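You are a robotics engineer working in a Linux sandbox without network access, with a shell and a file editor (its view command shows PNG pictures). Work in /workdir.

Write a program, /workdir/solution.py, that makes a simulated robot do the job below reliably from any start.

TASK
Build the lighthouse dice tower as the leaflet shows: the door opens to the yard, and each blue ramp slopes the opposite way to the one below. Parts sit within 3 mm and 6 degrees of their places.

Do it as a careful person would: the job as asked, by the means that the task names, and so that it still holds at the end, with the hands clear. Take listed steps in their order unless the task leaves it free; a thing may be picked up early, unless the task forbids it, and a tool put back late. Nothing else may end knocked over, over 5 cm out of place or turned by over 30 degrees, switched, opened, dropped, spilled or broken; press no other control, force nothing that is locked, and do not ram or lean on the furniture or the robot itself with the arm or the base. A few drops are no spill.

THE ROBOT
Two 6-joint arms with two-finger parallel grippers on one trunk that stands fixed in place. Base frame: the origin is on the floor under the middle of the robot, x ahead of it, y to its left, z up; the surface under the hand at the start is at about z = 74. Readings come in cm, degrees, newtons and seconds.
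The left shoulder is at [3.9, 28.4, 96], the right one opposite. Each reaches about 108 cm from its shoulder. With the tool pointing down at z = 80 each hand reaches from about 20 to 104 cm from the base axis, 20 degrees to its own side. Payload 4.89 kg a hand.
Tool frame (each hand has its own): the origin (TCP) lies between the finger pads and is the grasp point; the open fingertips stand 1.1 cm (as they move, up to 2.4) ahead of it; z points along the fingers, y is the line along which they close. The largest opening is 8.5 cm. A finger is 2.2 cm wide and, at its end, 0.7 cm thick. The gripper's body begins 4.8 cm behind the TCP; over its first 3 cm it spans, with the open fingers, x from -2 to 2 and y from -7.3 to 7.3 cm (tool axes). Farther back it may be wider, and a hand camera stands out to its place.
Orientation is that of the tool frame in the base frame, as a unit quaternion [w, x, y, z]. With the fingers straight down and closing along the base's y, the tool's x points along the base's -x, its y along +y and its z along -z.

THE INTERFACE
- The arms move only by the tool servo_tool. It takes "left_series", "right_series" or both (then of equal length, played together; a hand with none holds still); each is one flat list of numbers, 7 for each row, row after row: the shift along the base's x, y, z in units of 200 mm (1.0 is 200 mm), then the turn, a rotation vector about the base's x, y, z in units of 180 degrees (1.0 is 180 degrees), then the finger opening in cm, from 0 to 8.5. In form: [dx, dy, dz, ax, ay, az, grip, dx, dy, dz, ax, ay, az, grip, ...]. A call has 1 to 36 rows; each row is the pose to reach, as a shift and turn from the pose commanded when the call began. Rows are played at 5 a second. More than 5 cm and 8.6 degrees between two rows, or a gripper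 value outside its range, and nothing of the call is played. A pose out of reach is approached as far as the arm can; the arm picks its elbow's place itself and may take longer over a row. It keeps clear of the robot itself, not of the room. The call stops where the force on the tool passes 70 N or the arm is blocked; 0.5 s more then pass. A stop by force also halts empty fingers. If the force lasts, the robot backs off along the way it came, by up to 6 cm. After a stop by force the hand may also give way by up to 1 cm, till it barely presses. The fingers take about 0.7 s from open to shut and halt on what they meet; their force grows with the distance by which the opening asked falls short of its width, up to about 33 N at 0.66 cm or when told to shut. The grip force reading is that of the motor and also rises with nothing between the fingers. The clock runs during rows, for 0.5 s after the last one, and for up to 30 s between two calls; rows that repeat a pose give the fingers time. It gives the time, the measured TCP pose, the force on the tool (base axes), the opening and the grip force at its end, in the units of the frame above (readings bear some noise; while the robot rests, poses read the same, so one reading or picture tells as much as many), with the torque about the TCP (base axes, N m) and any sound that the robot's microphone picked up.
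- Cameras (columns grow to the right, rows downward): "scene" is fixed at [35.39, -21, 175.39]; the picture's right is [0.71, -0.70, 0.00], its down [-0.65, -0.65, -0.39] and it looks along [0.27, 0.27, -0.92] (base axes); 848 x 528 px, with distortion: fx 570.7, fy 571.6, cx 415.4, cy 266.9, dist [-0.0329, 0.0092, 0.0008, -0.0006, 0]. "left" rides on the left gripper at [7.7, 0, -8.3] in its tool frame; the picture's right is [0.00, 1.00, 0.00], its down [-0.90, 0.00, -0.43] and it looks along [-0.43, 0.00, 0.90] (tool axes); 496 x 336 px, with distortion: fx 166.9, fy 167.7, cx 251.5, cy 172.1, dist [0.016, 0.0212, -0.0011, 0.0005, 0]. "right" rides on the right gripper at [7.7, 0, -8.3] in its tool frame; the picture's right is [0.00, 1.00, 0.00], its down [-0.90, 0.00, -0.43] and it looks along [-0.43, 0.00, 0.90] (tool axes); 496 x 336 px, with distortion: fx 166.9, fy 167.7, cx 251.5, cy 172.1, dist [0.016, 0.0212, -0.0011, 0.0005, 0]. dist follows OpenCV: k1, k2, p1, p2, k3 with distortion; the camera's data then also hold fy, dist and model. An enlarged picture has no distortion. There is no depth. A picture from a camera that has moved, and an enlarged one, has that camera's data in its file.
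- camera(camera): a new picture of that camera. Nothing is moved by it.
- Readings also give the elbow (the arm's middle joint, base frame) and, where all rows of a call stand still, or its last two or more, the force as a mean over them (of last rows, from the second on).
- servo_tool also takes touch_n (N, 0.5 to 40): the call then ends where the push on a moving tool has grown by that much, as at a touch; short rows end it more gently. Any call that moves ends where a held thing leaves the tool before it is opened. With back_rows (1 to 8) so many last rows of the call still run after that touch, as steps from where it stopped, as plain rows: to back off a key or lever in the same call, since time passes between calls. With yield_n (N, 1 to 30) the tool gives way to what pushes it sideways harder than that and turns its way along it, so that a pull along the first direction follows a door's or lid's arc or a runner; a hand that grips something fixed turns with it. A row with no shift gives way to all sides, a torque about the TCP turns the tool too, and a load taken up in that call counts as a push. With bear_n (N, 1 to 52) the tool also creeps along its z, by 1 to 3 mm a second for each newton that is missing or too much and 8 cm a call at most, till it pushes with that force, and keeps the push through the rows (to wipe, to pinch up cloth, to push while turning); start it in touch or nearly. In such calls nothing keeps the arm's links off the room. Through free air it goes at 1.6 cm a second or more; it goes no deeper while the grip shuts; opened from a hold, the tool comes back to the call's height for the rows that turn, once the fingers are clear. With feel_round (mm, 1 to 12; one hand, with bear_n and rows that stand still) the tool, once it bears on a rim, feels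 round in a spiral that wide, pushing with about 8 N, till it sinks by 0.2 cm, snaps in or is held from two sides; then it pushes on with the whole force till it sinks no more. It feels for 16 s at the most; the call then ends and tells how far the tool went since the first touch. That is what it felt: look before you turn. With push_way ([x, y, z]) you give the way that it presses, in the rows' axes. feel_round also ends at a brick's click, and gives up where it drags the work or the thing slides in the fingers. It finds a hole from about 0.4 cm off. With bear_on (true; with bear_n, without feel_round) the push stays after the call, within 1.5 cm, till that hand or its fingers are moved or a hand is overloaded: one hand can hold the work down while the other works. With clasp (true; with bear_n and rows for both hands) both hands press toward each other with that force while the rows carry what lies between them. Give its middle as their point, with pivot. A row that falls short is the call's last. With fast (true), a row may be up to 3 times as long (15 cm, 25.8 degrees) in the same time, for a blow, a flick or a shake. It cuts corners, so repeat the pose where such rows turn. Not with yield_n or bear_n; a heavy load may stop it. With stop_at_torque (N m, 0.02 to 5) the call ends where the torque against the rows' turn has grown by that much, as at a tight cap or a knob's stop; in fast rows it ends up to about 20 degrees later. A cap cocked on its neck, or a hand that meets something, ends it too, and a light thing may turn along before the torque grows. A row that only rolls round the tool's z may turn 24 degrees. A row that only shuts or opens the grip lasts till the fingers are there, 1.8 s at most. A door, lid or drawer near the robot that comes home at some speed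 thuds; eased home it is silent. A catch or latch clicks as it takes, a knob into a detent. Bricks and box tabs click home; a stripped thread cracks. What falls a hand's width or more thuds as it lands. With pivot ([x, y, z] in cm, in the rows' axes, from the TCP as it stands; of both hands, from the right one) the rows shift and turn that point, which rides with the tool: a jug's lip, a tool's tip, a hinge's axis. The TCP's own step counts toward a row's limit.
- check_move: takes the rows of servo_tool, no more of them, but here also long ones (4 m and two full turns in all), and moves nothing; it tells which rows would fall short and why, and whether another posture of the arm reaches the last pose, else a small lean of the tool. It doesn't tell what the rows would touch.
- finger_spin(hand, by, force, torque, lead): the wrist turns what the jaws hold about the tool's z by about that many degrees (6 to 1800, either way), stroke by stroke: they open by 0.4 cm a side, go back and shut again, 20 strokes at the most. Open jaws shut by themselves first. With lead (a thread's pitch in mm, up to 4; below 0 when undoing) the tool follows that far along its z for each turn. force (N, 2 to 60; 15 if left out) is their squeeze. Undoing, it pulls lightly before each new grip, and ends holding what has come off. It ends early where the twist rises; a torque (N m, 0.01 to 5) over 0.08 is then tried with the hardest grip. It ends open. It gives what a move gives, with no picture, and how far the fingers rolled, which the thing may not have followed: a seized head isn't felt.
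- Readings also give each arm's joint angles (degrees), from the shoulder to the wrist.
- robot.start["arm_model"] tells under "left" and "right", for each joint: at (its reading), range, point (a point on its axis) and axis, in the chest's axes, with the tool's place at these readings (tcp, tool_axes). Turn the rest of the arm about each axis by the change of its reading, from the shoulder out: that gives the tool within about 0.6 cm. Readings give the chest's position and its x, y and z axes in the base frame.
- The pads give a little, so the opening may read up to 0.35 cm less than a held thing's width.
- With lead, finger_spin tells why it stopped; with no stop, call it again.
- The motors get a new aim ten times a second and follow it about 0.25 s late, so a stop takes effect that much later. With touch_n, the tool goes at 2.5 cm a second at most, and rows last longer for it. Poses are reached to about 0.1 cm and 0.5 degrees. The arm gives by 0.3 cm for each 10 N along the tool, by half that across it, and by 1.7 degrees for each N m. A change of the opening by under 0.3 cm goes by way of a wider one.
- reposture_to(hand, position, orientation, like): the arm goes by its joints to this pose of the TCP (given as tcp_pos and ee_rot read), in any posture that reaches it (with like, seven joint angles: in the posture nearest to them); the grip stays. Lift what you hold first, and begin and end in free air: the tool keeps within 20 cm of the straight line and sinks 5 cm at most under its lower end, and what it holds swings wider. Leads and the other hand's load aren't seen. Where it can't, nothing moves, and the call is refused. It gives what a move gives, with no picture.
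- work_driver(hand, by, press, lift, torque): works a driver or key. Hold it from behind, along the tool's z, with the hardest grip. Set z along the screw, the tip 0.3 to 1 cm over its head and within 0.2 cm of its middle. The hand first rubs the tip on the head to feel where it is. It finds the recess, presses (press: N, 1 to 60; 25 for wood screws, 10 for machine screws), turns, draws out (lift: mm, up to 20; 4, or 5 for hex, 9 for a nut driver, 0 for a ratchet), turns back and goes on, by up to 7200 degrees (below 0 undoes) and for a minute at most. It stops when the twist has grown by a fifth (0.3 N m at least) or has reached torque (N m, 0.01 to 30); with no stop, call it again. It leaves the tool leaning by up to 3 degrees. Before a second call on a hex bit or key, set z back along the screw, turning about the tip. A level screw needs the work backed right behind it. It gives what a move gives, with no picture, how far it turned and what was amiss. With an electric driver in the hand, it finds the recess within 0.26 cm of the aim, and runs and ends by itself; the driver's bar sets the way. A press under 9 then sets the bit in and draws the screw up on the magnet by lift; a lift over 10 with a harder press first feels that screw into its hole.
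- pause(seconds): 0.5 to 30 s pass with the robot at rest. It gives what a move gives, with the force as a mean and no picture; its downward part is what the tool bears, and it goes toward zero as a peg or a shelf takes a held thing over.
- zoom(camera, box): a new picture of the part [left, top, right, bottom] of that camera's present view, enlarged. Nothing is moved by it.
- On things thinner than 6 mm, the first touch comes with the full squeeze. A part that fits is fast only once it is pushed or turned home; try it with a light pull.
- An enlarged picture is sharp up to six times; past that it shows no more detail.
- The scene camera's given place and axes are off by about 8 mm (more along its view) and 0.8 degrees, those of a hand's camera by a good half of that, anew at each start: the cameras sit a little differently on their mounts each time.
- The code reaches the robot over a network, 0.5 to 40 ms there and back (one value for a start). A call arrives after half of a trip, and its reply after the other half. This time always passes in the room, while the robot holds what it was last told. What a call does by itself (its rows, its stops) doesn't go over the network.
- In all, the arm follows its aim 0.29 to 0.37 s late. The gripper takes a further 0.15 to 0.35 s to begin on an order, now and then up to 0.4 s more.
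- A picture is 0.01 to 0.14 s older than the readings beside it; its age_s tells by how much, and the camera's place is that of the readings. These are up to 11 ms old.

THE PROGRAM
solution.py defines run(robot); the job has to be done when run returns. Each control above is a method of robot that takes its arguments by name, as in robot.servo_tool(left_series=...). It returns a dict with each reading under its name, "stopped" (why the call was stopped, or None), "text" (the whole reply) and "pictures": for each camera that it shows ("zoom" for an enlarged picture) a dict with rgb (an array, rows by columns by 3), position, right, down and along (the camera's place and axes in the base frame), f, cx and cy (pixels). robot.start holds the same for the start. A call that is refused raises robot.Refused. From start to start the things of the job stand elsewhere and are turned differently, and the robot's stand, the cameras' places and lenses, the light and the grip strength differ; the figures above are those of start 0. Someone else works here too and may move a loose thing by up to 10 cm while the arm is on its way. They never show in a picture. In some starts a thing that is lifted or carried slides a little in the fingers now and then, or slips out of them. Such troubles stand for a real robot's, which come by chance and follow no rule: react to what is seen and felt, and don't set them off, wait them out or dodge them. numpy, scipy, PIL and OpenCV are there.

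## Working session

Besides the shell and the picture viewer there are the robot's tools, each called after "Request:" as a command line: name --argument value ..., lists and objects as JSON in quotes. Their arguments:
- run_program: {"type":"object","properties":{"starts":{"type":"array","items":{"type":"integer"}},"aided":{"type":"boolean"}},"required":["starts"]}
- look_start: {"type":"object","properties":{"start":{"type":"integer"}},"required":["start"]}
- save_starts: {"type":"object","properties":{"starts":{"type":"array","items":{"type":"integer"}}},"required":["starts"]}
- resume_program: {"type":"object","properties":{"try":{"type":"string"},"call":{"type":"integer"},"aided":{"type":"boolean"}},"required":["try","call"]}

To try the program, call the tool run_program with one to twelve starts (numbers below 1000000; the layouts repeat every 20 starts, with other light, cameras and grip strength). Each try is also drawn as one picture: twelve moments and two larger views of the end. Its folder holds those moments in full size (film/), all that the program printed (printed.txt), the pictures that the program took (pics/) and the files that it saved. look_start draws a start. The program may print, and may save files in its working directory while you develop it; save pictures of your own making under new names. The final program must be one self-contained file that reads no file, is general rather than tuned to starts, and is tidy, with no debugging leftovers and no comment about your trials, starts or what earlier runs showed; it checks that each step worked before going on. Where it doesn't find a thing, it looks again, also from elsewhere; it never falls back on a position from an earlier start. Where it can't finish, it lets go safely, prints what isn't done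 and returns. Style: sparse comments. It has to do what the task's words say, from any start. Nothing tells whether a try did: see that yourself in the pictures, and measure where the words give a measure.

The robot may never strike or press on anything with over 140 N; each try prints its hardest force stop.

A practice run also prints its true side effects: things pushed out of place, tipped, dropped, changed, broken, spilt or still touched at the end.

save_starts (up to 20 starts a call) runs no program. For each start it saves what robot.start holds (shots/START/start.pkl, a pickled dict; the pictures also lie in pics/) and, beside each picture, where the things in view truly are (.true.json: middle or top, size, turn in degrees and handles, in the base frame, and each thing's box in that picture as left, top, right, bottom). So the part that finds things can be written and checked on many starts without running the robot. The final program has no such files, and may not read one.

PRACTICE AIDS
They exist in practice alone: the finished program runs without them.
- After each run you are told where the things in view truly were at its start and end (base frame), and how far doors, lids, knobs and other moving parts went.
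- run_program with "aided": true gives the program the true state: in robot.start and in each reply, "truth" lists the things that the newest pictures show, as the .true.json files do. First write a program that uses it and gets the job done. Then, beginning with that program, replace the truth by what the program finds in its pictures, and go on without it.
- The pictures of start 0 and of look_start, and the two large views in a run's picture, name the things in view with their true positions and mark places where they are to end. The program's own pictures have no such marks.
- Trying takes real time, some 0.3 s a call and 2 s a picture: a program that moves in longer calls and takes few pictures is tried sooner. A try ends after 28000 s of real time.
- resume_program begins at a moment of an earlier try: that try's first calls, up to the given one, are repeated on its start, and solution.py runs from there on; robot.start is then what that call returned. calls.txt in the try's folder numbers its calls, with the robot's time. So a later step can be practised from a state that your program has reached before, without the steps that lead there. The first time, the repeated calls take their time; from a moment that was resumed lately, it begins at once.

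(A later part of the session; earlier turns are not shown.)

```bash
cd /workdir; ls; cat mk.sh; wc -l src/*; cat src/a_geom.py
```

```text
__pycache__
base.py
dev
mk.sh
mont.py
pics
runs
shots
solution.py
src
start0
survey.py
#!/bin/sh
cd /workdir
if [ "$1" = final ]; then cat src/[a-y]_*.py > solution.py; else cat src/*.py > solution.py; fi
python3 -m py_compile solution.py && wc -l solution.py
  285 src/a_geom.py
  285 src/b_see.py
  167 src/c_arm.py
  479 src/d_task.py
   66 src/z_debug.py
 1282 total
"""Builds the lighthouse dice tower. Lengths are in cm, angles in degrees, poses are 4 x 4 matrices."""
from itertools import product

import cv2
import numpy as np
from numpy.linalg import inv, norm
from scipy.spatial import ConvexHull
from scipy.spatial.transform import Rotation

HANDS = ('left', 'right')
UP = np.array([0., 0., 1.])


# ---------------------------------------------------------------- geometry

def rigid(shift=(0, 0, 0), turn=(0, 0, 0)):
    pose = np.eye(4)
    pose[:3, :3] = Rotation.from_rotvec(turn, degrees=True).as_matrix()
    pose[:3, 3] = shift
    return pose


def spin(x=0, y=0, z=0):
    return rigid(turn=(x, y, z))


def placed(pose, position):
    pose = pose.copy()
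    pose[:3, 3] = position
    return pose


def shifted(pose, shift):
    return placed(pose, pose[:3, 3] + shift)


def apply(pose, points):
    return np.asarray(points) @ pose[:3, :3].T + pose[:3, 3]


def turn_between(a, b):
    return Rotation.from_matrix(b[:3, :3] @ a[:3, :3].T).as_rotvec(degrees=True)


def distance(a, b):
    return norm(a[:3, 3] - b[:3, 3])


def tilt(pose):
    return np.degrees(np.arccos(np.clip(pose[2, 2], -1, 1)))


def bearing(vector):
    return np.degrees(np.arctan2(vector[1], vector[0]))


def wrap(angle):
    return (angle + 180) % 360 - 180


def ramp(value, low, high):
    return np.clip((value - low) / (high - low), 0, 1)


def swing_and_twist(pose):
    """Splits an orientation into a turn about the vertical and the least turn that then tilts it."""
    axis = np.cross(UP, pose[:3, 2])
    swing = axis / max(norm(axis), 1e-9) * tilt(pose)
    return swing, bearing((rigid(turn=-swing) @ pose)[:3, 0])


def levelled(pose):
    return rigid(pose[:3, 3], (0, 0, swing_and_twist(pose)[1]))


FLIP = spin(y=180)


# ---------------------------------------------------------------- shapes

BLUE, FELT, GREEN, RED, YELLOW, WOOD, GREY, WHITE, BLACK = range(9)
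SIGHTS = np.array([[np.sqrt(1 - z * z) * np.cos(2.4 * i), np.sqrt(1 - z * z) * np.sin(2.4 * i), z]
                   for i, z in enumerate(np.linspace(-.998, .998, 500))], np.float32)


def loop(corners):
    return list(zip(corners, corners[1:] + corners[:1]))


def square(width, z):
    return loop([(x * width / 2, y * width / 2, z) for x, y in ((1, -1), (1, 1), (-1, 1), (-1, -1))])


def posts(width, z0, z1):
    return [(low[0], high[0]) for low, high in zip(square(width, z0), square(width, z1))]


def ring(radius, z, count=24):
    return [(radius * np.cos(a), radius * np.sin(a), z) for a in np.arange(count) * 2 * np.pi / count]


def circle(radius, z):
    return loop(ring(radius / np.cos(np.pi / 24), z))


def block(x0, x1, y0, y1, z0, z1):
    return list(product((x0, x1), (y0, y1), (z0, z1)))


def tube(outer, inner, z0, z1):
    o, i = outer / 2, inner / 2
    return [block(i, o, -o, o, z0, z1), block(-o, -i, -o, o, z0, z1),
            block(-o, o, i, o, z0, z1), block(-o, o, -o, -i, z0, z1)]


def dots(lines, colour, shares=(.15, .5, .85)):
    return [(np.add(a, np.subtract(b, a) * s), colour) for a, b in lines for s in shares]


def wedge(x0, x1, z0, z1, width=3.58):
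    near, far = ([(x0, y, z0), (x0, y, z1), (x1, y, z0)] for y in (-width / 2, width / 2))
    across = [(np.add(near[a], np.subtract(near[b], near[a]) * s), np.add(far[a], np.subtract(far[b], far[a]) * s))
              for a, b, shares in ((1, 2, (.2, .5, .8)), (1, 0, (.15, .35))) for s in shares]
    return loop(near) + loop(far) + list(zip(near, far)), near + far, dots(across, BLUE)


def faces_of(solids):
    faces = [np.unique(ConvexHull(np.array(s, float)).equations.round(5), axis=0) for s in solids]
    padded = np.tile([0., 0., 0., -1.], (len(faces), max(map(len, faces)), 1))
    for row, own in zip(padded, faces):
        row[:len(own)] = own
    return padded


def in_sight(points, eye, faces):
    start = faces[..., :3] @ points.T + faces[..., 3:] + .015
    rate = faces[..., :3] @ (eye - points).T
    cut = -start / np.where(abs(rate) < 1e-9, 1e-9, rate)
    enter, leave = np.where(rate <= -1e-9, cut, 0).max(1), np.where(rate > -1e-9, cut, 1).min(1)
    return ~(np.maximum(enter, 0) < leave).any(0)


class Shape:
    """Edges, convex solids and coloured spots of a thing. A colour ~c stands for any colour but c."""

    def __init__(self, name, lines, solids, spots, alike=(0,), outlines=(), bulk=None, step=.3):
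        self.name = name
        self.alike = [spin(z=a) for a in alike]
        self.faces = faces_of(solids)
        self.corners = np.concatenate(solids).astype(float)
        self.low, self.high = self.corners.min(0), self.corners.max(0)
        self.middle = (self.low + self.high) / 2
        self.boxes = np.array([(np.min(s, 0), np.max(s, 0)) for s in bulk or [self.corners]], float)
        samples = []
        for a, b, normal in [(a, b, (0, 0, 0)) for a, b in lines] + list(outlines):
            along = np.subtract(b, a)
            count = max(1, round(norm(along) / step))
            samples += [(a + along * (i + .5) / count, along / norm(along), normal) for i in range(count)]
        self.points, self.tangents, self.normals = np.array(samples).transpose(1, 0, 2)
        self.spots = np.array([s[0] for s in spots], float)
        self.colours = np.array([s[1] for s in spots])
        self.sparse = np.arange(1, len(samples), 3)
        self.edge_sight = np.array([self.edges_seen(self.middle + 60 * s, self.sparse) for s in SIGHTS], np.float32)
        self.spot_sight = np.array([in_sight(self.spots, self.middle + 60 * s, self.faces) for s in SIGHTS],
                                   np.float32)

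    def edges_seen(self, eye, which=slice(None)):
        rays = eye - self.points[which]
        grazing = abs((rays * self.normals[which]).sum(1)) < .13 * norm(rays, axis=1)
        return grazing & in_sight(self.points[which], eye, self.faces)

    def centre(self, pose):
        return apply(pose, self.middle)

    def resting(self, pose, position):
        """The pose turned alike whose middle is over the position and whose lowest point is at its height."""
        pose = placed(pose, (0, 0, 0))
        return placed(pose, np.subtract(position, (*self.centre(pose)[:2], apply(pose, self.corners)[:, 2].min())))

    def nearest_alike(self, pose, other):
        if self is LAMP:
            return pose @ spin(z=swing_and_twist(inv(pose) @ other)[1])
        return min((pose @ a for a in self.alike), key=lambda p: norm(turn_between(p, other)))


QUARTERS = (0, 90, 180, 270)


def storey(name, rim, wall, height=4., door=False):
    outer, inner = 5.18, 4.42
    lines = square(outer, height) + square(inner, height) + posts(outer, 0, height)
    lines += square(outer, 0)[door:] + square(inner, 0)[door:]
    solids = tube(outer, inner, 0, height)
    spots = dots(square(4.8, height) + square(4.8, 0)[door:], rim) + dots(square(7, height), ~rim)
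    for width, z in product((outer, inner), (.8, 2.4 if door else 3.2)):
        spots += dots(square(width, z)[door:], wall, (.3, .7))
    if door:
        for x in (inner / 2, outer / 2):
            lines += loop([(x, 1.6, 0), (x, 1.6, 3.2), (x, -1.6, 3.2), (x, -1.6, 0)])[:3]
        solids[:1] = [block(inner / 2, outer / 2, *span) for span in
                      ((-2, 2, 3.2, height), (1.6, 2.3, 0, height), (-2.3, -1.6, 0, height))]
        spots += dots(square(outer, .8)[:1] + square(outer, 2.4)[:1], ~wall, (.3, .5, .7))
    return Shape(name, lines, solids, spots, (0,) if door else QUARTERS)


def ramp_deck():
    edges, slope, blue = wedge(-1.79, -.08, .62, 3.3)
    lines = square(5.77, .5) + square(5.77, 1.3) + posts(5.77, .5, 1.3) + edges
    lines += square(4.28, 1.3) + square(4.28, 1.8) + square(3.62, 1.8) + square(4.28, 0) + square(3.62, 0)
    wood = dots(square(5.1, 1.3) + square(5.1, .5) + square(3.95, 1.8)[:1], WOOD)
    solids = tube(5.77, 3.62, .5, 1.3) + tube(4.28, 3.62, 0, 1.8) + [slope]
    bulk = [block(-2.9, 2.9, -2.9, 2.9, 0, 1.3), block(-2.15, 2.15, -2.15, 2.15, 0, 3.3)]
    return Shape('ramp deck', lines, solids, blue + wood, bulk=bulk)


def gallery():
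    lines = [line for z in (.55, 1.37, 2.28, 2.6) for line in square(5.96, z)] + posts(5.96, .55, 2.6)
    lines += square(5.42, 2.6) + square(5.42, 2.28) + square(3.07, 1.39) + square(3.09, 0) + square(4.28, 0)
    solids = tube(5.96, 3.09, .55, 1.37) + tube(4.28, 3.09, 0, .55) + tube(5.96, 5.42, 2.28, 2.6)
    spots = dots(square(4.2, 1.37) + square(5.7, 2.6) + square(5.1, .55) + square(5.96, .9), BLACK)
    return Shape('black gallery', lines, solids, spots + dots(square(7.6, 1.3), ~BLACK), QUARTERS)


def lamp_room():
    lines = circle(2.58, 5.2) + circle(2.28, 5.2) + circle(2.58, 4.2) + circle(1.88, .58) + circle(1.88, 3.4)
    outlines = [(a, b, n) for a, b, n in zip(ring(1.88, .5), ring(1.88, 3.4), ring(1, 0))]
    outlines += [(a, b, n) for a, b, n in zip(ring(2.58, 4.2), ring(2.58, 5.2), ring(1, 0))]
    solids = [ring(2.58, 5.2) + ring(2.58, 4.2) + ring(1.88, 3.4), ring(1.88, 3.4) + ring(1.88, .5),
              ring(1.5, .5, 8) + ring(1.5, 0, 8)]
    spots = [(p, RED) for p in ring(2.4, 5.2, 12) + ring(1.8, 5.2, 12) + ring(2.58, 4.7, 12)]
    spots += [(p, YELLOW) for p in ring(1.88, 1, 12) + ring(1.88, 2.4, 12)]
    spots += [(p, ~RED) for p in ring(3.4, 5.2, 12)]
    return Shape('lamp room', lines, solids, spots, range(0, 360, 45), outlines)


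def dice_yard():
    edges, slope, _ = wedge(-1.8, 1.8, 1.9, 3.9)
    lines = square(4.28, 1.9) + square(4.28, 1.4) + edges + [((3.5, -4.9, 1.4), (3.5, 4.9, 1.4))]
    lines += loop([(3.5, 5.48, 1.4), (-4.48, 5.48, 1.4), (-4.48, -5.48, 1.4), (3.5, -5.48, 1.4)])[:3]
    for x, y, z in ((15.48, 5.48, 2.75), (14.9, 4.9, 2.75), (14.9, 4.9, 1.4)):
        lines += loop([(3.5, y, z), (x, y, z), (x, -y, z), (3.5, -y, z)])[:3]
    solids = [block(-4.48, 15.48, -5.48, 5.48, 0, 1.4), block(-2.14, 2.14, -2.14, 2.14, 1.4, 1.9), slope,
              block(3.5, 15.48, 4.9, 5.48, 1, 2.75), block(3.5, 15.48, -5.48, -4.9, 1, 2.75),
              block(14.9, 15.48, -5.48, 5.48, 1, 2.75)]
    spots = dots([((x, -4.5, 1.4), (x, 4.5, 1.4)) for x in (4.5, 7.5, 10.5, 13.5)], FELT)
    spots += dots([((-4, y, 1.4), (3.4, y, 1.4)) for y in (-4.5, -3, 3, 4.5)], WOOD)
    return Shape('dice yard', lines, solids, spots, bulk=solids)


def leaflet():
    def outline(margin):
        return loop([(0, y * (21 - margin), z)
                     for y, z in ((1, margin), (-1, margin), (-1, 29.7 - margin), (1, 29.7 - margin))])

    shares = np.linspace(.03, .97, 12)
    spots = dots(outline(1) + outline(2.5), GREY, shares) + dots(outline(-1.5)[:1], ~GREY, shares)
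    spots += dots([((0, y, 0), (0, y, 5)) for y in (-22.5, 22.5)], ~GREY)
    return Shape('leaflet', outline(0), [block(0, 3, -21, 21, 0, 29.7)], spots, step=.6)


DOOR_STOREY = storey('green door storey', GREEN, GREEN, 5., door=True)
WHITE_STOREY, RED_STOREY = storey('white storey', WHITE, GREY), storey('red storey', RED, RED)
DECK, GALLERY, LAMP, YARD, LEAFLET = ramp_deck(), gallery(), lamp_room(), dice_yard(), leaflet()
LEAFLET_LEAN = spin(y=27)

# The leaflet's steps, each with its turn on the yard: local +x is the way a door opens or a ramp descends.
STEPS = [(DOOR_STOREY, 0), (DECK, 180), (WHITE_STOREY, 0), (DECK, 0), (RED_STOREY, 0), (DECK, 180),
         (WHITE_STOREY, 0), (GALLERY, 0), (LAMP, 0)]
RISE = {YARD: 1.4, DOOR_STOREY: 4.5, DECK: 1.3, WHITE_STOREY: 3.5, RED_STOREY: 3.5, GALLERY: .85}
WIDTH = {DOOR_STOREY: 5.2, WHITE_STOREY: 5.2, RED_STOREY: 5.2, DECK: 5.8, GALLERY: 6., LAMP: 5.2}
LIP = .5


class Thing:
    def __init__(self, shape, pose):
        self.shape, self.pose = shape, pose

    @property
    def centre(self):
        return self.shape.centre(self.pose)

    def gap(self, balls):
        local = apply(inv(self.pose), balls[:, :3])[:, None]
        beyond = np.maximum(self.shape.boxes[:, 0] - local, local - self.shape.boxes[:, 1])
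        return (norm(beyond.clip(0), axis=2) + beyond.max(2).clip(None, 0) - balls[:, 3:]).min()
```

```bash
cd /workdir; cat src/b_see.py
```

```text
# ---------------------------------------------------------------- pictures

def sample(image, pixels):
    pixels = np.asarray(pixels, np.float32)
    return cv2.remap(image, pixels[..., 0], pixels[..., 1], cv2.INTER_LINEAR)


def blur(image, sigma):
    return cv2.GaussianBlur(image, (0, 0), sigma)


def camera_pose(picture):
    axes = np.transpose([picture['right'], picture['down'], picture['along']])
    return rigid(picture['position'], Rotation.from_matrix(axes).as_rotvec(degrees=True))


class View:
    """An enlarged picture. Its scale is in pixels per cm at the things of interest."""

    def __init__(self, picture, depth, mount, blockers=()):
        self.given, self.mount, self.blockers = camera_pose(picture), mount, list(blockers)
        self.focal, self.centre = picture['f'], np.array([picture['cx'], picture['cy']])
        self.scale = self.focal / depth
        rgb = picture['rgb'].astype(np.float32)
        self.size = np.array(rgb.shape[1::-1])
        self.image = blur(rgb, max(.6, self.scale / 45))
        self.shrink = min(1, 9 / self.scale)
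        small = cv2.resize(rgb, None, fx=self.shrink, fy=self.shrink, interpolation=cv2.INTER_AREA)
        logs, scale = np.log(blur(small, .5) + 4), self.scale * self.shrink
        self.colours = self.colour_maps(logs, scale)
        gx, gy = (cv2.Sobel(logs, cv2.CV_32F, *order, scale=1 / 8) for order in ((1, 0), (0, 1)))
        lean = (gy * gy - gx * gx).sum(2), -2 * (gx * gy).sum(2)
        lean = [a / (np.hypot(*lean) + .006) for a in lean]
        self.grain = {width: [blur(a, width * scale) for a in lean] for width in (.12, .28, .7)}

    @staticmethod
    def colour_maps(logs, scale):
        a, b, light = logs[..., 0] - logs[..., 1], logs[..., 2] - logs[..., 1], logs[..., 1]
        above = light - blur(light, 2.5 * scale)
        grey = ramp(np.hypot(1.3 * a, b), .3, .15)
        sliver = ramp(b - a / 2 - blur(b - a / 2, scale), .15, .4) * ramp(b - a / 2, .05, .25)
        return [np.maximum(ramp(b, .35, .55) * ramp(-a, .05, .25), sliver),
                ramp(b, .15, .3) * ramp(-a, .25, .4),
                ramp(np.minimum(-a, -b), .03, .22),
                ramp(np.minimum(a, a - b), .35, .6),
                ramp(-b - abs(a), .4, .65),
                ramp(a, .02, .1) * ramp(-b, .08, .2) * ramp(abs(b + 1.7 * a), .4, .2),
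                grey,
                ramp(np.hypot(1.3 * a, b), .45, .25) * ramp(above, 0, .25),
                grey * ramp(above, .5, .1)]

    @property
    def pose(self):
        return self.given @ self.mount

    def pixels(self, local):
        return local[..., :2] / np.maximum(local[..., 2:], .1) * self.focal + self.centre

    def project(self, points):
        return self.pixels(apply(inv(self.pose), points))

    def holds(self, pixels, margin=3):
        return ((pixels > margin) & (pixels < self.size - 1 - margin)).all(-1)

    def colour(self, kind):
        return self.colours[kind] if kind >= 0 else 1 - self.colours[~kind]

    def look_up(self, maps, x, y):
        """The maps' values along the rays (x, y, 1), and whether those lie in the picture."""
        u, v = (a * float(self.focal * self.shrink) + float((c + .5) * self.shrink - .5)
                for a, c in zip((x, y), self.centre))
        inside = (u > 1) & (v > 1) & (u < maps[0].shape[1] - 2) & (v < maps[0].shape[0] - 2)
        return [cv2.remap(m, u, v, cv2.INTER_LINEAR) for m in maps], inside

    def value_at(self, image, points):
        x, y, z = apply(inv(self.pose), points).T[:, None].astype(np.float32)
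        return self.look_up([image], x / z, y / z)[0][0][0]

    def open_to(self, points):
        clear = self.holds(self.project(points))
        for faces, pose in self.blockers:
            clear &= in_sight(apply(inv(pose), points), apply(inv(pose), self.pose[:3, 3]), faces)
        return clear


def rate(shape, poses, views, width):
    """How well each of many poses suits the blurred edges and the colours of the pictures."""
    kinds = np.unique(shape.colours)
    edge, colour = np.zeros((2, len(poses))), np.zeros((2, len(poses), len(kinds)))
    points, tangents, spots = (np.c_[a, np.full(len(a), w)].T.astype(np.float32) for a, w in
                               ((shape.points[shape.sparse], 1), (shape.tangents[shape.sparse], 0), (shape.spots, 1)))
    for view, first in product(views, range(0, len(poses), 500)):
        batch = slice(first, first + 500)
        local = (inv(view.pose) @ poses[batch])[:, :3].astype(np.float32)
        eyes = -(local[:, :, :3] * local[:, :, 3:]).sum(1) - shape.middle.astype(np.float32)
        sight = (eyes @ SIGHTS.T).argmax(1)
        (x, y, z), (dx, dy, dz), (sx, sy, sz) = ((local.transpose(1, 0, 2).reshape(-1, 4) @ a).reshape(3, len(local), -1)
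                                                 for a in (points, tangents, spots))
        x, y, sx, sy = x / z, y / z, sx / sz, sy / sz
        dx, dy = dx - dz * x, dy - dz * y
        (along, askew), inside = view.look_up(view.grain[width], x, y)
        seen = shape.edge_sight[sight] * inside
        edge[0, batch] += (seen * (along * (dx * dx - dy * dy) + askew * 2 * dx * dy)).sum(1)
        edge[1, batch] += (seen * (dx * dx + dy * dy)).sum(1)
        seen = shape.spot_sight[sight]
        for k, kind in enumerate(kinds):
            own = shape.colours == kind
            (value,), inside = view.look_up([view.colour(kind)], sx[:, own], sy[:, own])
            colour[:, batch, k] += (seen[:, own] * inside * value).sum(1), (seen[:, own] * inside).sum(1)
    return (edge[0] / (edge[1] + 10) + .1).clip(0) * agreement((colour[0] + .4) / (colour[1] + .8))


def agreement(shares):
    return (shares.prod(-1) * shares.min(-1)) ** (1 / (shares.shape[-1] + 1))


def match_edges(shape, pose, view, reach):
    """Seeks each visible edge point across its edge. Gives points, normals, offsets in pixels and weights."""
    local = inv(view.pose) @ pose
    which = shape.edges_seen(inv(local)[:3, 3]) & view.open_to(apply(pose, shape.points))
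    points = shape.points[which]
    if len(points) < 2:
        return np.zeros((0, 3)), np.zeros((0, 2)), np.zeros(0), np.zeros(0)
    pixels = view.pixels(apply(local, points))
    along = view.pixels(apply(local, points + .01 * shape.tangents[which])) - pixels
    length = norm(along, axis=1) + 1e-9
    along /= length[:, None]
    across = along[:, ::-1] * (1, -1)
    reach = max(2., reach * view.scale)
    steps = np.arange(-np.ceil(reach) - 1.5, np.ceil(reach) + 2, .5)
    line = pixels[:, None] + across[:, None] * steps[:, None]
    profile = np.mean([sample(view.image, line + along[:, None] * k * max(1, .05 * view.scale))
                       for k in range(-2, 3)], axis=0)
    slope = norm((profile[:, 2:] - profile[:, :-2]) / (profile.mean(1, keepdims=True) + 10), axis=2)
    slope *= max(1, view.scale / 15)
    before, here, after, steps = slope[:, :-2], slope[:, 1:-1], slope[:, 2:], steps[2:-2]
    merit = (here > before) * (here >= after) * np.sqrt(here) * np.exp(-(steps / reach) ** 2 * 1.5)
    pick = np.arange(len(points)), merit.argmax(1)
    bend = np.minimum(before[pick] - 2 * here[pick] + after[pick], -1e-9)
    offsets = steps[pick[1]] + np.clip(.25 * (before[pick] - after[pick]) / bend, -.5, .5)
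    weights = (merit[pick] > 0) * ramp(here[pick], .02, .12) * ramp(length * 100 / view.scale, .1, .6)
    return points, across, offsets, weights


LOOSE = np.array([3, 3, 3, 20, 20, 20.])
STANDING = np.array([3, 3, 3, .01, .01, 20.])


def fit(shape, pose, views, reaches=(.3, .2, .15, .1, .1, .07, .07), spread=LOOSE, mounts=()):
    """Draws the shape's edges onto those in the pictures. The given camera mounts are corrected with it."""
    prior = 1 / (np.r_[spread, [.7] * 6 * len(mounts)].reshape(-1, 2, 3) * [[1], [np.pi / 180]]).ravel() ** 2
    moved = np.zeros(len(prior))
    for reach in reaches:
        matches = []
        for view in views:
            points, across, offsets, weights = match_edges(shape, pose, view, reach)
            local = inv(view.pose) @ pose
            at = apply(local, points)
            pull = np.c_[across, -(across * at[:, :2]).sum(1) / at[:, 2]] * view.focal / at[:, 2:]
            own = pull @ local[:3, :3]
            rows = [own, np.cross(points - shape.middle, own)]
            rows += [-np.c_[pull, np.cross(at, pull)] * (mount is view.mount) for mount in mounts]
            matches.append((np.hstack(rows), offsets, weights, np.full(len(at), max(.6, reach * view.scale / 3))))
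        rows, offsets, weights, bounds = map(np.concatenate, zip(*matches))
        step = np.zeros(len(prior))
        for slack in (2, 1.4, 1, 1):
            trust = weights / (1 + ((offsets - rows @ step) / (slack * bounds)) ** 2) ** 2 / (3 * bounds) ** 2
            step = np.linalg.solve(rows.T * trust @ rows + np.diag(prior), rows.T @ (trust * offsets) - prior * moved)
        moved += step
        changes = [rigid(s[:3], np.degrees(s[3:])) for s in step.reshape(-1, 6)]
        pose = pose @ rigid(shape.middle) @ changes[0] @ rigid(-shape.middle)
        for mount, change in zip(mounts, changes[1:]):
            mount[:] = mount @ change
    return pose


def likeness(shape, pose, views):
    """From 0 to 1: the share of the edges that are there, times the agreement of the colours."""
    found, total, values = 0, 15, {}
    for view in views:
        _, _, offsets, weights = match_edges(shape, pose, view, .1)
        found += (weights * np.exp(-(offsets / max(1, .06 * view.scale)) ** 2)).sum()
        total += len(weights)
        spots = apply(pose, shape.spots)
        seen = view.open_to(spots) & in_sight(shape.spots, apply(inv(pose), view.pose[:3, 3]), shape.faces)
        for kind in np.unique(shape.colours[seen]):
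            values.setdefault(kind, [.5]).extend(view.value_at(view.colour(kind), spots[seen & (shape.colours == kind)]))
    return found / total * agreement(np.array([np.mean(v) for v in values.values()] or [0]))


def jitter(shape, pose, views, spread, widths=(.28, .28, .28, .12, .12), count=300):
    """Homes in on the best pose nearby by drawing ever tighter clouds of poses."""
    draws = np.random.default_rng(0)
    mean, cover = np.zeros(6), np.diag(np.square(spread))
    for width in widths:
        steps = draws.multivariate_normal(mean, cover, count)
        steps[0] = mean
        poses = np.tile(pose, (count, 1, 1))
        poses[:, :3, :3] = Rotation.from_rotvec(steps[:, 3:], degrees=True).as_matrix() @ pose[:3, :3]
        poses[:, :3, 3] = shape.centre(pose) + steps[:, :3] - poses[:, :3, :3] @ shape.middle
        order = np.argsort(-rate(shape, poses, views, width))[:count // 12]
        mean, cover = steps[order].mean(0), .2 * cover + np.cov(steps[order].T)
    return poses[order[0]]


def polish(shape, pose, views, hops=0):
    """The best pose near a rough one, and its likeness. Doors and ramps are tried facing all four ways."""
    def better(best, start, reaches=(.3, .2, .15, .1, .1, .07, .07)):
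        tried = fit(shape, start, views, reaches)
        return max(best, (tried, likeness(shape, tried, views)), key=lambda found: found[1])

    best = better((pose, -1), jitter(shape, pose, views, (.4, .4, .4, 6, 6, 6)))
    if tilt(pose) < 25:
        best = better(best, jitter(shape, levelled(pose), views, (.4, .4, .4, 0, 0, 6)))
    for step in np.random.default_rng(0).normal(size=(hops, 7)) * (.15, .15, .1, 6, 6, 1, .03):
        start = best[0] @ rigid(UP * shape.high + step[:3], step[3:6]) @ rigid(-UP * shape.high)
        best = better(best, shifted(start, (shape.centre(start) - views[0].pose[:3, 3]) * step[6]))
    if shape in (DECK, DOOR_STOREY):
        for start in [best[0] @ spin(z=a) for a in QUARTERS[1:]]:
            best = better(best, start, (.15, .1, .07))
    return best


def on_its_side(shape):
    if shape in (DECK, GALLERY):
        return []
    return [spin(y=79 if shape is LAMP else 90) @ spin(z=a) for a in range(0, 360 // len(shape.alike), 90)]


def postures(shape, tumbled):
    """Ways in which a loose part may rest on the table."""
    lying = on_its_side(shape) if tumbled or shape is LAMP else []
    if tumbled:
        lying += {LAMP: [FLIP], DOOR_STOREY: [FLIP], GALLERY: [FLIP, spin(y=90)],
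                  DECK: [spin(y=159), spin(y=90), spin(y=-90), spin(x=90), spin(x=-90)]}.get(shape, [])
    upright = [spin(z=a) for a in range(0, 360 // len(shape.alike), 15)]
    return upright + [spin(z=a) @ rest for rest in lying for a in range(0, 360, 15)]


def spread_over(shape, orientations, positions):
    poses = np.tile([shape.resting(o, (0, 0, 0)) for o in orientations], (len(positions), 1, 1, 1))
    poses[..., :3, 3] += positions[:, None]
    return poses.reshape(-1, 4, 4)


def grid(x0, x1, y0, y1, step, z):
    x, y = np.meshgrid(np.arange(x0, x1 + 1e-6, step), np.arange(y0, y1 + 1e-6, step))
    return np.c_[x.ravel(), y.ravel(), np.full(x.size, z)]


def peaks(shape, poses, scores, count, apart=3.5):
    centres = poses[:, :3, :3] @ shape.middle + poses[:, :3, 3]
    scores, best = scores.copy(), []
    while len(best) < count and len(scores) and scores.max() > .06:
        k = scores.argmax()
        best.append(poses[k])
        scores[norm(centres - centres[k], axis=1) < apart] = 0
    return best


def search(shape, view, positions, count, tumbled=False):
    """Candidates (pose, likeness) for a part that rests near one of the positions."""
    positions = positions[view.holds(view.project(positions + UP * shape.middle[2]), 2 * view.scale)]
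    for kind in np.unique(shape.colours[shape.colours >= 0]):
        if len(positions) and kind != YELLOW:
            nearby = blur(view.colour(kind), 1.8 * view.scale * view.shrink)
            positions = positions[view.value_at(nearby, positions + UP * shape.middle[2]) > .035]
    if not len(positions):
        return []
    poses = spread_over(shape, postures(shape, tumbled), positions)
    return [polish(shape, p, [view]) for p in peaks(shape, poses, rate(shape, poses, [view], .28), count)]


def search_large(shape, views, positions, orientations):
    """The best (pose, rating) of a thing on the table that may span several pictures."""
    if not len(positions):
        return None, 0
    poses = np.tile(orientations, (len(positions), 1, 1, 1))
    poses[..., :3, 3] = positions[:, None]
    poses = poses.reshape(-1, 4, 4)
    rough = peaks(shape, poses, rate(shape, poses, views, .7), 4)
    fine = [jitter(shape, p, views, (1, 1, .3, 0, 0, 4), (.7, .7, .7, .28, .28)) for p in rough]
    return max(((p, rate(shape, p[None], views, .28)[0]) for p in fine), key=lambda f: f[1], default=(None, 0))
```

```bash
cd /workdir; cat src/c_arm.py; cat src/z_debug.py
```

```text
# ---------------------------------------------------------------- arms

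class Trouble(Exception):
    """A step did not go as planned."""


def tip_ahead(opening):
    return 2.4 - 1.3 * (opening / 8.5) ** 2.4


def finger_blocks(opening):
    tip, half = tip_ahead(opening), opening / 2
    return [b for s in (-1, 1) for b in (block(-1.25, 1.25, s * (half - .12), s * (half + 1.5), tip - 4, tip + .1),
                                         block(-2, 2, s * (half - .5), s * 7.3, -8, tip - 4))]


def hand_balls(opening):
    """Balls (x, y, z, radius) in the tool frame that cover the fingers, the gripper and its camera."""
    tip, half = tip_ahead(opening), opening / 2
    balls = [(0, 0, -9.5, 4.2), (0, 0, -14, 4.5), (0, 0, -19, 4.8), (5, 0, -12, 2.6)]
    balls += [(0, y, -6.5, 2.1) for y in (-5.2, -2.6, 0, 2.6, 5.2)] + [(8.3, y, -9.8, 2.7) for y in (-.8, .8)]
    for s in (-1, 1):
        balls += [(x, s * (half + .35), tip - .25, .25) for x in (-.85, 0, .85)]
        balls += [(x, s * (half + .7), tip - z, .7) for x in (-.5, .5) for z in (1.3, 2.5)]
        balls.append((0, s * (half + 1.2), -3, 1.6))
    return np.array(balls)


def backed(tool, length):
    return tool @ rigid((0, 0, -length))


def sweep(start, end, step, stations=(), twist=0.):
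    """Poses from start to end by way of stations (position, share of the turn). It twists the way nearer to twist."""
    (swing0, twist0), (swing1, twist1) = swing_and_twist(start @ FLIP), swing_and_twist(end @ FLIP)
    twist += wrap(twist1 - twist0 - twist)
    marks, poses = [np.r_[m] for m in ((start[:3, 3], 0), *stations, (end[:3, 3], 1))], []
    for a, b in zip(marks, marks[1:]):
        count = int(max(norm((b - a)[:3]) / step, (abs(twist) + norm(swing1 - swing0)) * (b - a)[3] / 7.5)) + 1
        poses += [rigid(m[:3], swing0 + (swing1 - swing0) * m[3]) @ spin(z=twist0 + twist * m[3]) @ FLIP
                  for m in np.linspace(a, b, count + 1)[1:]]
        poses.append(poses[-1])
    return poses


class Arm:
    def __init__(self, robot, hand):
        self.robot, self.hand, self.reply = robot, hand, robot.start
        self.side = 1 if hand == 'left' else -1
        self.grip, self.load = 8.5, None
        model, chest = robot.start['arm_model'][hand], rigid(robot.start['chest position'])
        chest[:3, :3] = np.transpose(robot.start['chest axes'])
        self.used = norm(model['axis'], axis=1) > .5
        axes = np.array(model['axis'])[self.used] @ chest[:3, :3].T
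        self.axes, self.pivots = axes / norm(axes, axis=1)[:, None], apply(chest, model['point'])[self.used]
        self.rest, self.limits = np.array(model['at'])[self.used], np.array(model['range'], float)[self.used].T
        self.limits += [[4, 4, 20, 4, 0, 6], [-4, -4, -8, -4, 0, -6]]
        self.limits[:, 4] = 25, 155
        self.rest_pose = placed(self.pose, apply(chest, model['tcp']))
        self.twists = np.zeros((6, 4, 4))
        self.twists[:, :3, :3] = np.cross(np.eye(3), self.axes[:, None])
        self.twists[:, :3, 3] = np.cross(self.pivots, self.axes)
        self.lens = robot.start['pictures'][hand]
        self.camera, self.mount = inv(self.pose) @ camera_pose(self.lens), np.eye(4)

    def reading(self, name):
        return self.reply[f'{self.hand}_{name}']

    @property
    def pose(self):
        pose = rigid(self.reading('tcp_pos'))
        pose[:3, :3] = Rotation.from_quat(np.roll(self.reading('ee_rot'), -1)).as_matrix()
        return pose

    @property
    def joints(self):
        return np.array(self.reading('joint angles'))[self.used]

    def forward(self, joints):
        angles = np.radians(joints - self.rest)[:, None, None]
        chain = np.eye(4) + np.sin(angles) * self.twists + (1 - np.cos(angles)) * (self.twists @ self.twists)
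        for k in range(1, 6):
            chain[k] = chain[k - 1] @ chain[k]
        axes, pivots = ((chain[:, :3, :3] @ a[..., None])[..., 0] for a in (self.axes, self.pivots))
        return chain[5] @ self.rest_pose, axes, pivots + chain[:, :3, 3]

    def solve(self, pose, seed=None):
        """Joint angles for a tool pose in the usual posture, or None. With a seed, the wrist may not unwind."""
        joints = seed
        if seed is None:
            swing = bearing(pose[:3, 3] - self.pivots[0]) - bearing(self.rest_pose[:3, 3] - self.pivots[0])
            twist = swing_and_twist(pose @ inv(self.rest_pose))[1] - swing
            joints = self.rest + (swing * self.axes[0, 2], 0, 0, 0, 0, twist * self.axes[5, 2])
        for _ in range(16):
            now, axes, pivots = self.forward(joints)
            error = np.r_[(pose[:3, 3] - now[:3, 3]) / 30, np.radians(turn_between(now, pose))]
            if norm(error) < .002:
                if seed is None:
                    joints[5] = wrap(joints[5])
                return joints if ((joints > self.limits[0]) & (joints < self.limits[1])).all() else None
            slopes = np.vstack([np.cross(axes, now[:3, 3] - pivots).T / 30, axes.T])
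            step = np.degrees(np.linalg.solve(slopes.T @ slopes + 1e-3 * np.eye(6), slopes.T @ error))
            joints = joints + step * min(1, 25 / abs(step).max())
        return None

    def link_balls(self, joints):
        """Balls that cover the forearm (the first five) and the wrist."""
        _, axes, pivots = self.forward(joints)
        forearm = np.linspace(pivots[2], pivots[3], 5)
        wrist = [pivots[4], pivots[4] - 3 * axes[4] * self.side, (pivots[3] + pivots[4]) / 2]
        return np.c_[np.vstack([forearm, wrist, pivots[4] + 10 * axes[4] * self.side]), np.full(9, 5.2)]

    def play(self, poses, grip=None, touch=None):
        """Runs through the poses. Tells whether it got to the end without a touch."""
        self.grip = self.grip if grip is None else float(min(grip, 8.5))
        for first in range(0, len(poses), 22):
            start, rows = self.pose, []
            for pose in poses[first:first + 22]:
                rows += [*(pose[:3, 3] - start[:3, 3]) / 20, *turn_between(start, pose) / 180, self.grip]
            self.reply = self.robot.servo_tool(**{f'{self.hand}_series': [float(r) for r in rows]},
                                               **({'touch_n': touch} if touch else {}))
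            if self.load and self.reading('opening') < WIDTH[self.load.shape] - .8:
                raise Trouble(f'the {self.load.shape.name} slipped out')
            if touch and self.reply['stopped']:
                return False
            if distance(self.pose, pose) > 1.5 or norm(turn_between(self.pose, pose)) > 6:
                raise Trouble(f'the {self.hand} arm did not get through')
        return True

    def glide(self, end, step=3., touch=None):
        return self.play(sweep(self.pose, end, step), touch=touch)

    def settle(self, goal, tolerance=.03):
        for _ in range(7):
            error = goal[:3, 3] - self.pose[:3, 3]
            if abs(error[:2]).max() < tolerance and abs(error[2]) < .1 and norm(turn_between(self.pose, goal)) < .4:
                return
            self.glide(goal, 1)

    def set_grip(self, opening):
        self.play([self.pose] * 5, opening)

    def blockers(self, tool, with_load=True):
        fingers = [(faces_of(finger_blocks(self.reading('opening'))), tool)]
        return fingers + ([(self.load.shape.faces, tool @ self.load.pose)] if self.load and with_load else [])

    def zoom_box(self, tool, point, field):
        x, y, depth = apply(inv(tool @ self.camera @ self.mount), point)
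        size = np.array(self.lens['rgb'].shape[1::-1])
        centre = np.array([x, y]) / depth * self.lens['f'] + (self.lens['cx'], self.lens['cy'])
        half = np.broadcast_to(field, 2) * self.lens['f'] / depth / 2
        return np.r_[np.maximum(centre - half, 0), np.minimum(centre + half, size)].round(), depth

    def look(self, point, field, hiding=(), with_load=True):
        """An enlarged picture that spans the field, in cm, around the point."""
        box, depth = self.zoom_box(self.pose, point, field)
        picture = self.robot.zoom(camera=self.hand, box=[int(b) for b in box])['pictures']['zoom']
        blockers = self.blockers(self.pose, with_load) + [(t.shape.faces, t.pose) for t in hiding]
        return View(picture, depth, self.mount, blockers)

    def aimed(self, point, length, yaw, lean=0, roll=0, off=24, aside=0):
        """The tool pose that has the point at this length from the camera, off degrees off the fingers' way."""
        turn = spin(z=yaw) @ spin(y=-lean) @ spin(x=roll) @ FLIP
        ray = (spin(y=-off) @ spin(x=aside))[:3, 2]
        return placed(turn, point - apply(turn, self.camera[:3, 3] + ray * length))


# ======== development only
import time as _time, traceback as _tb, pickle as _pk, os as _os
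np.set_printoptions(suppress=True, precision=2, linewidth=200)
cv2.setNumThreads(1)
_log = open('log.txt', 'w'); _S = dict(clock=0, n=0, truth={}, calls=0, views=[])
def L(*a): print(f"[{_S['calls']:3d} {_S['clock']:6.1f} {_time.process_time():5.0f}]", *a, file=_log, flush=True)
def _fmt(p): return f'{p[:3,3]} yaw {swing_and_twist(p)[1]:.1f} tilt {tilt(p):.1f}'
def _draw(view, items, tag):
    im = np.ascontiguousarray(np.clip((view.image[..., ::-1] / 255) ** .75 * 270, 0, 255).astype(np.uint8))
    for sh, p in items:
        W = apply(p, sh.points); ok = sh.edges_seen(apply(inv(p), view.pose[:3, 3])) & view.open_to(W)
        for u in view.project(W[ok]): cv2.circle(im, tuple(np.round(u * 8).astype(int).tolist()), 7, (0, 255, 255), -1, cv2.LINE_AA, 3)
    cv2.putText(im, f"{_S['calls']} {tag}", (4, 16), 0, .5, (255, 0, 255), 1, cv2.LINE_AA)
    cv2.imwrite(f"o{_S['calls']:03d}_{tag.split()[0]}.jpg", im)
class _Spy:
    def __init__(s, r): s.r = r; s.start = r.start; s.Refused = r.Refused
    def __getattr__(s, k):
        def call(**kw):
            _S['calls'] += 1
            o = getattr(s.r, k)(**kw)
            _S['clock'] = o.get('clock', _S['clock'])
            if o.get('truth'): _S['truth'] = o['truth']
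            if k == 'zoom': _S['pic'] = o['pictures']['zoom']
            if o.get('stopped') and 'touch_n' not in kw: L('STOPPED', o['stopped'])
            for l in o.get('text', '').split('\n'):
                if 'sound' in l or 'heard' in l: L('SOUND', l)
            return o
        return call
def _true(c):
    t = [o for o in _S['truth'] if 'size' in o and norm(np.subtract(o['centre'], c)) < 2.5]
    return f"true {t[0]['name']} d={c - t[0]['centre']} yaw {t[0]['yaw']} tilt {t[0]['tilt']}" if t else ''
def _wrap(cls, name, after=None, before=None):
    f = getattr(cls, name)
    def g(self, *a, **k):
        if before: before(self, *a, **k)
        try: r = f(self, *a, **k)
        except Exception as e:
            if not getattr(e, 'told', 0): e.told = 1; L('TROUBLE in', name, repr(e))
            raise
        if after: after(self, r, *a, **k)
        return r
    setattr(cls, name, g)
def _seen(tag, sh, p):
    v = _S['view']; l = likeness(sh, p, [v]); _draw(v, [(sh, p)], f'{tag} {l:.2f}')
    _S['views'].append((_S['calls'], tag, sh.name, p, _S['pic'], v.focal / v.scale, v.mount.copy(), v.blockers))
    return f'like {l:.2f} {_true(sh.centre(p))}'
_wrap(Arm, 'look', lambda s, r, *a, **k: _S.update(view=r))
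_wrap(Arm, 'play', lambda s, r, poses, grip=None, touch=None: touch and not r and L('  touch at', s.pose[:3, 3], 'short', distance(s.pose, poses[-1]).round(2), s.reading('contact_force')))
_wrap(Arm, 'settle', lambda s, r, g, *a: L('  settled', (s.pose[:3, 3] - g[:3, 3]).round(3).tolist(), turn_between(g, s.pose)))
_wrap(Builder, 'calibrate', lambda s, r, *a: L('calibrated', _fmt(s.tower[0].pose), [(m.mount[:3, 3], turn_between(np.eye(4), m.mount)) for m in s.arms], [_fmt(f.pose) for f in s.fixtures]))
_wrap(Builder, 'take_stock', lambda s, r, *a: [L('stock', t.shape.name, _fmt(t.pose)) for t in s.loose])
_wrap(Builder, 'choose', lambda s, r, sh: L('CHOSE', sh.name, _fmt(r[0].pose), r[1].hand, r[2:4], r[4] is not None and _fmt(r[4])))
_wrap(Builder, 'inspect', lambda s, r, arm, p: L(' inspect', r, _fmt(p.pose), _seen('inspect', p.shape, p.pose)))
_wrap(Builder, 'look_around', lambda s, r, arm, sh, p: L(' around', sh.name, p, [(t.shape.name, _fmt(t.pose)) for t in s.loose[-1:]], _draw(_S['view'], [(t.shape, t.pose) for t in s.loose], 'around')))
_wrap(Builder, 'look_in_hand', lambda s, r, arm, *a: L(' inhand', arm.load.centre.round(3).tolist(), _fmt(FLIP @ arm.load.pose), arm.reading('opening'), _seen('hand', arm.load.shape, arm.pose @ arm.load.pose)))
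_wrap(Builder, 'sight_tower', lambda s, r, arm, t: L(' tower', _fmt(s.tower[-1].pose), 'moved', (s.tower[-1].pose - _S['top'])[:3, 3], _seen('tower', s.tower[-1].shape, s.tower[-1].pose)), lambda s, *a: _S.update(top=s.tower[-1].pose))
_wrap(Builder, 'insert', lambda s, r, arm: L(' INSERTED', ((arm.pose @ arm.load.pose)[:3, 3] - s.seat()[:3, 3]), 'q', arm.joints))
_wrap(Builder, 'confirm', lambda s, r, arm, t, seat, b: L(' confirm', r, t.pose[:3, 3] - seat[:3, 3], _seen('confirm', t.shape, t.pose if r or not s.loose else s.loose[-1].pose)))
for _n in ('advance', 'get_bearings', 'free_hands', 'park'): _wrap(Builder, _n)
_run = run
def run(robot):
    try: _run(_Spy(robot))
    except BaseException: L(_tb.format_exc()); raise
    finally: L('END'); _pk.dump(_S['views'], open('views.pkl', 'wb'))
```

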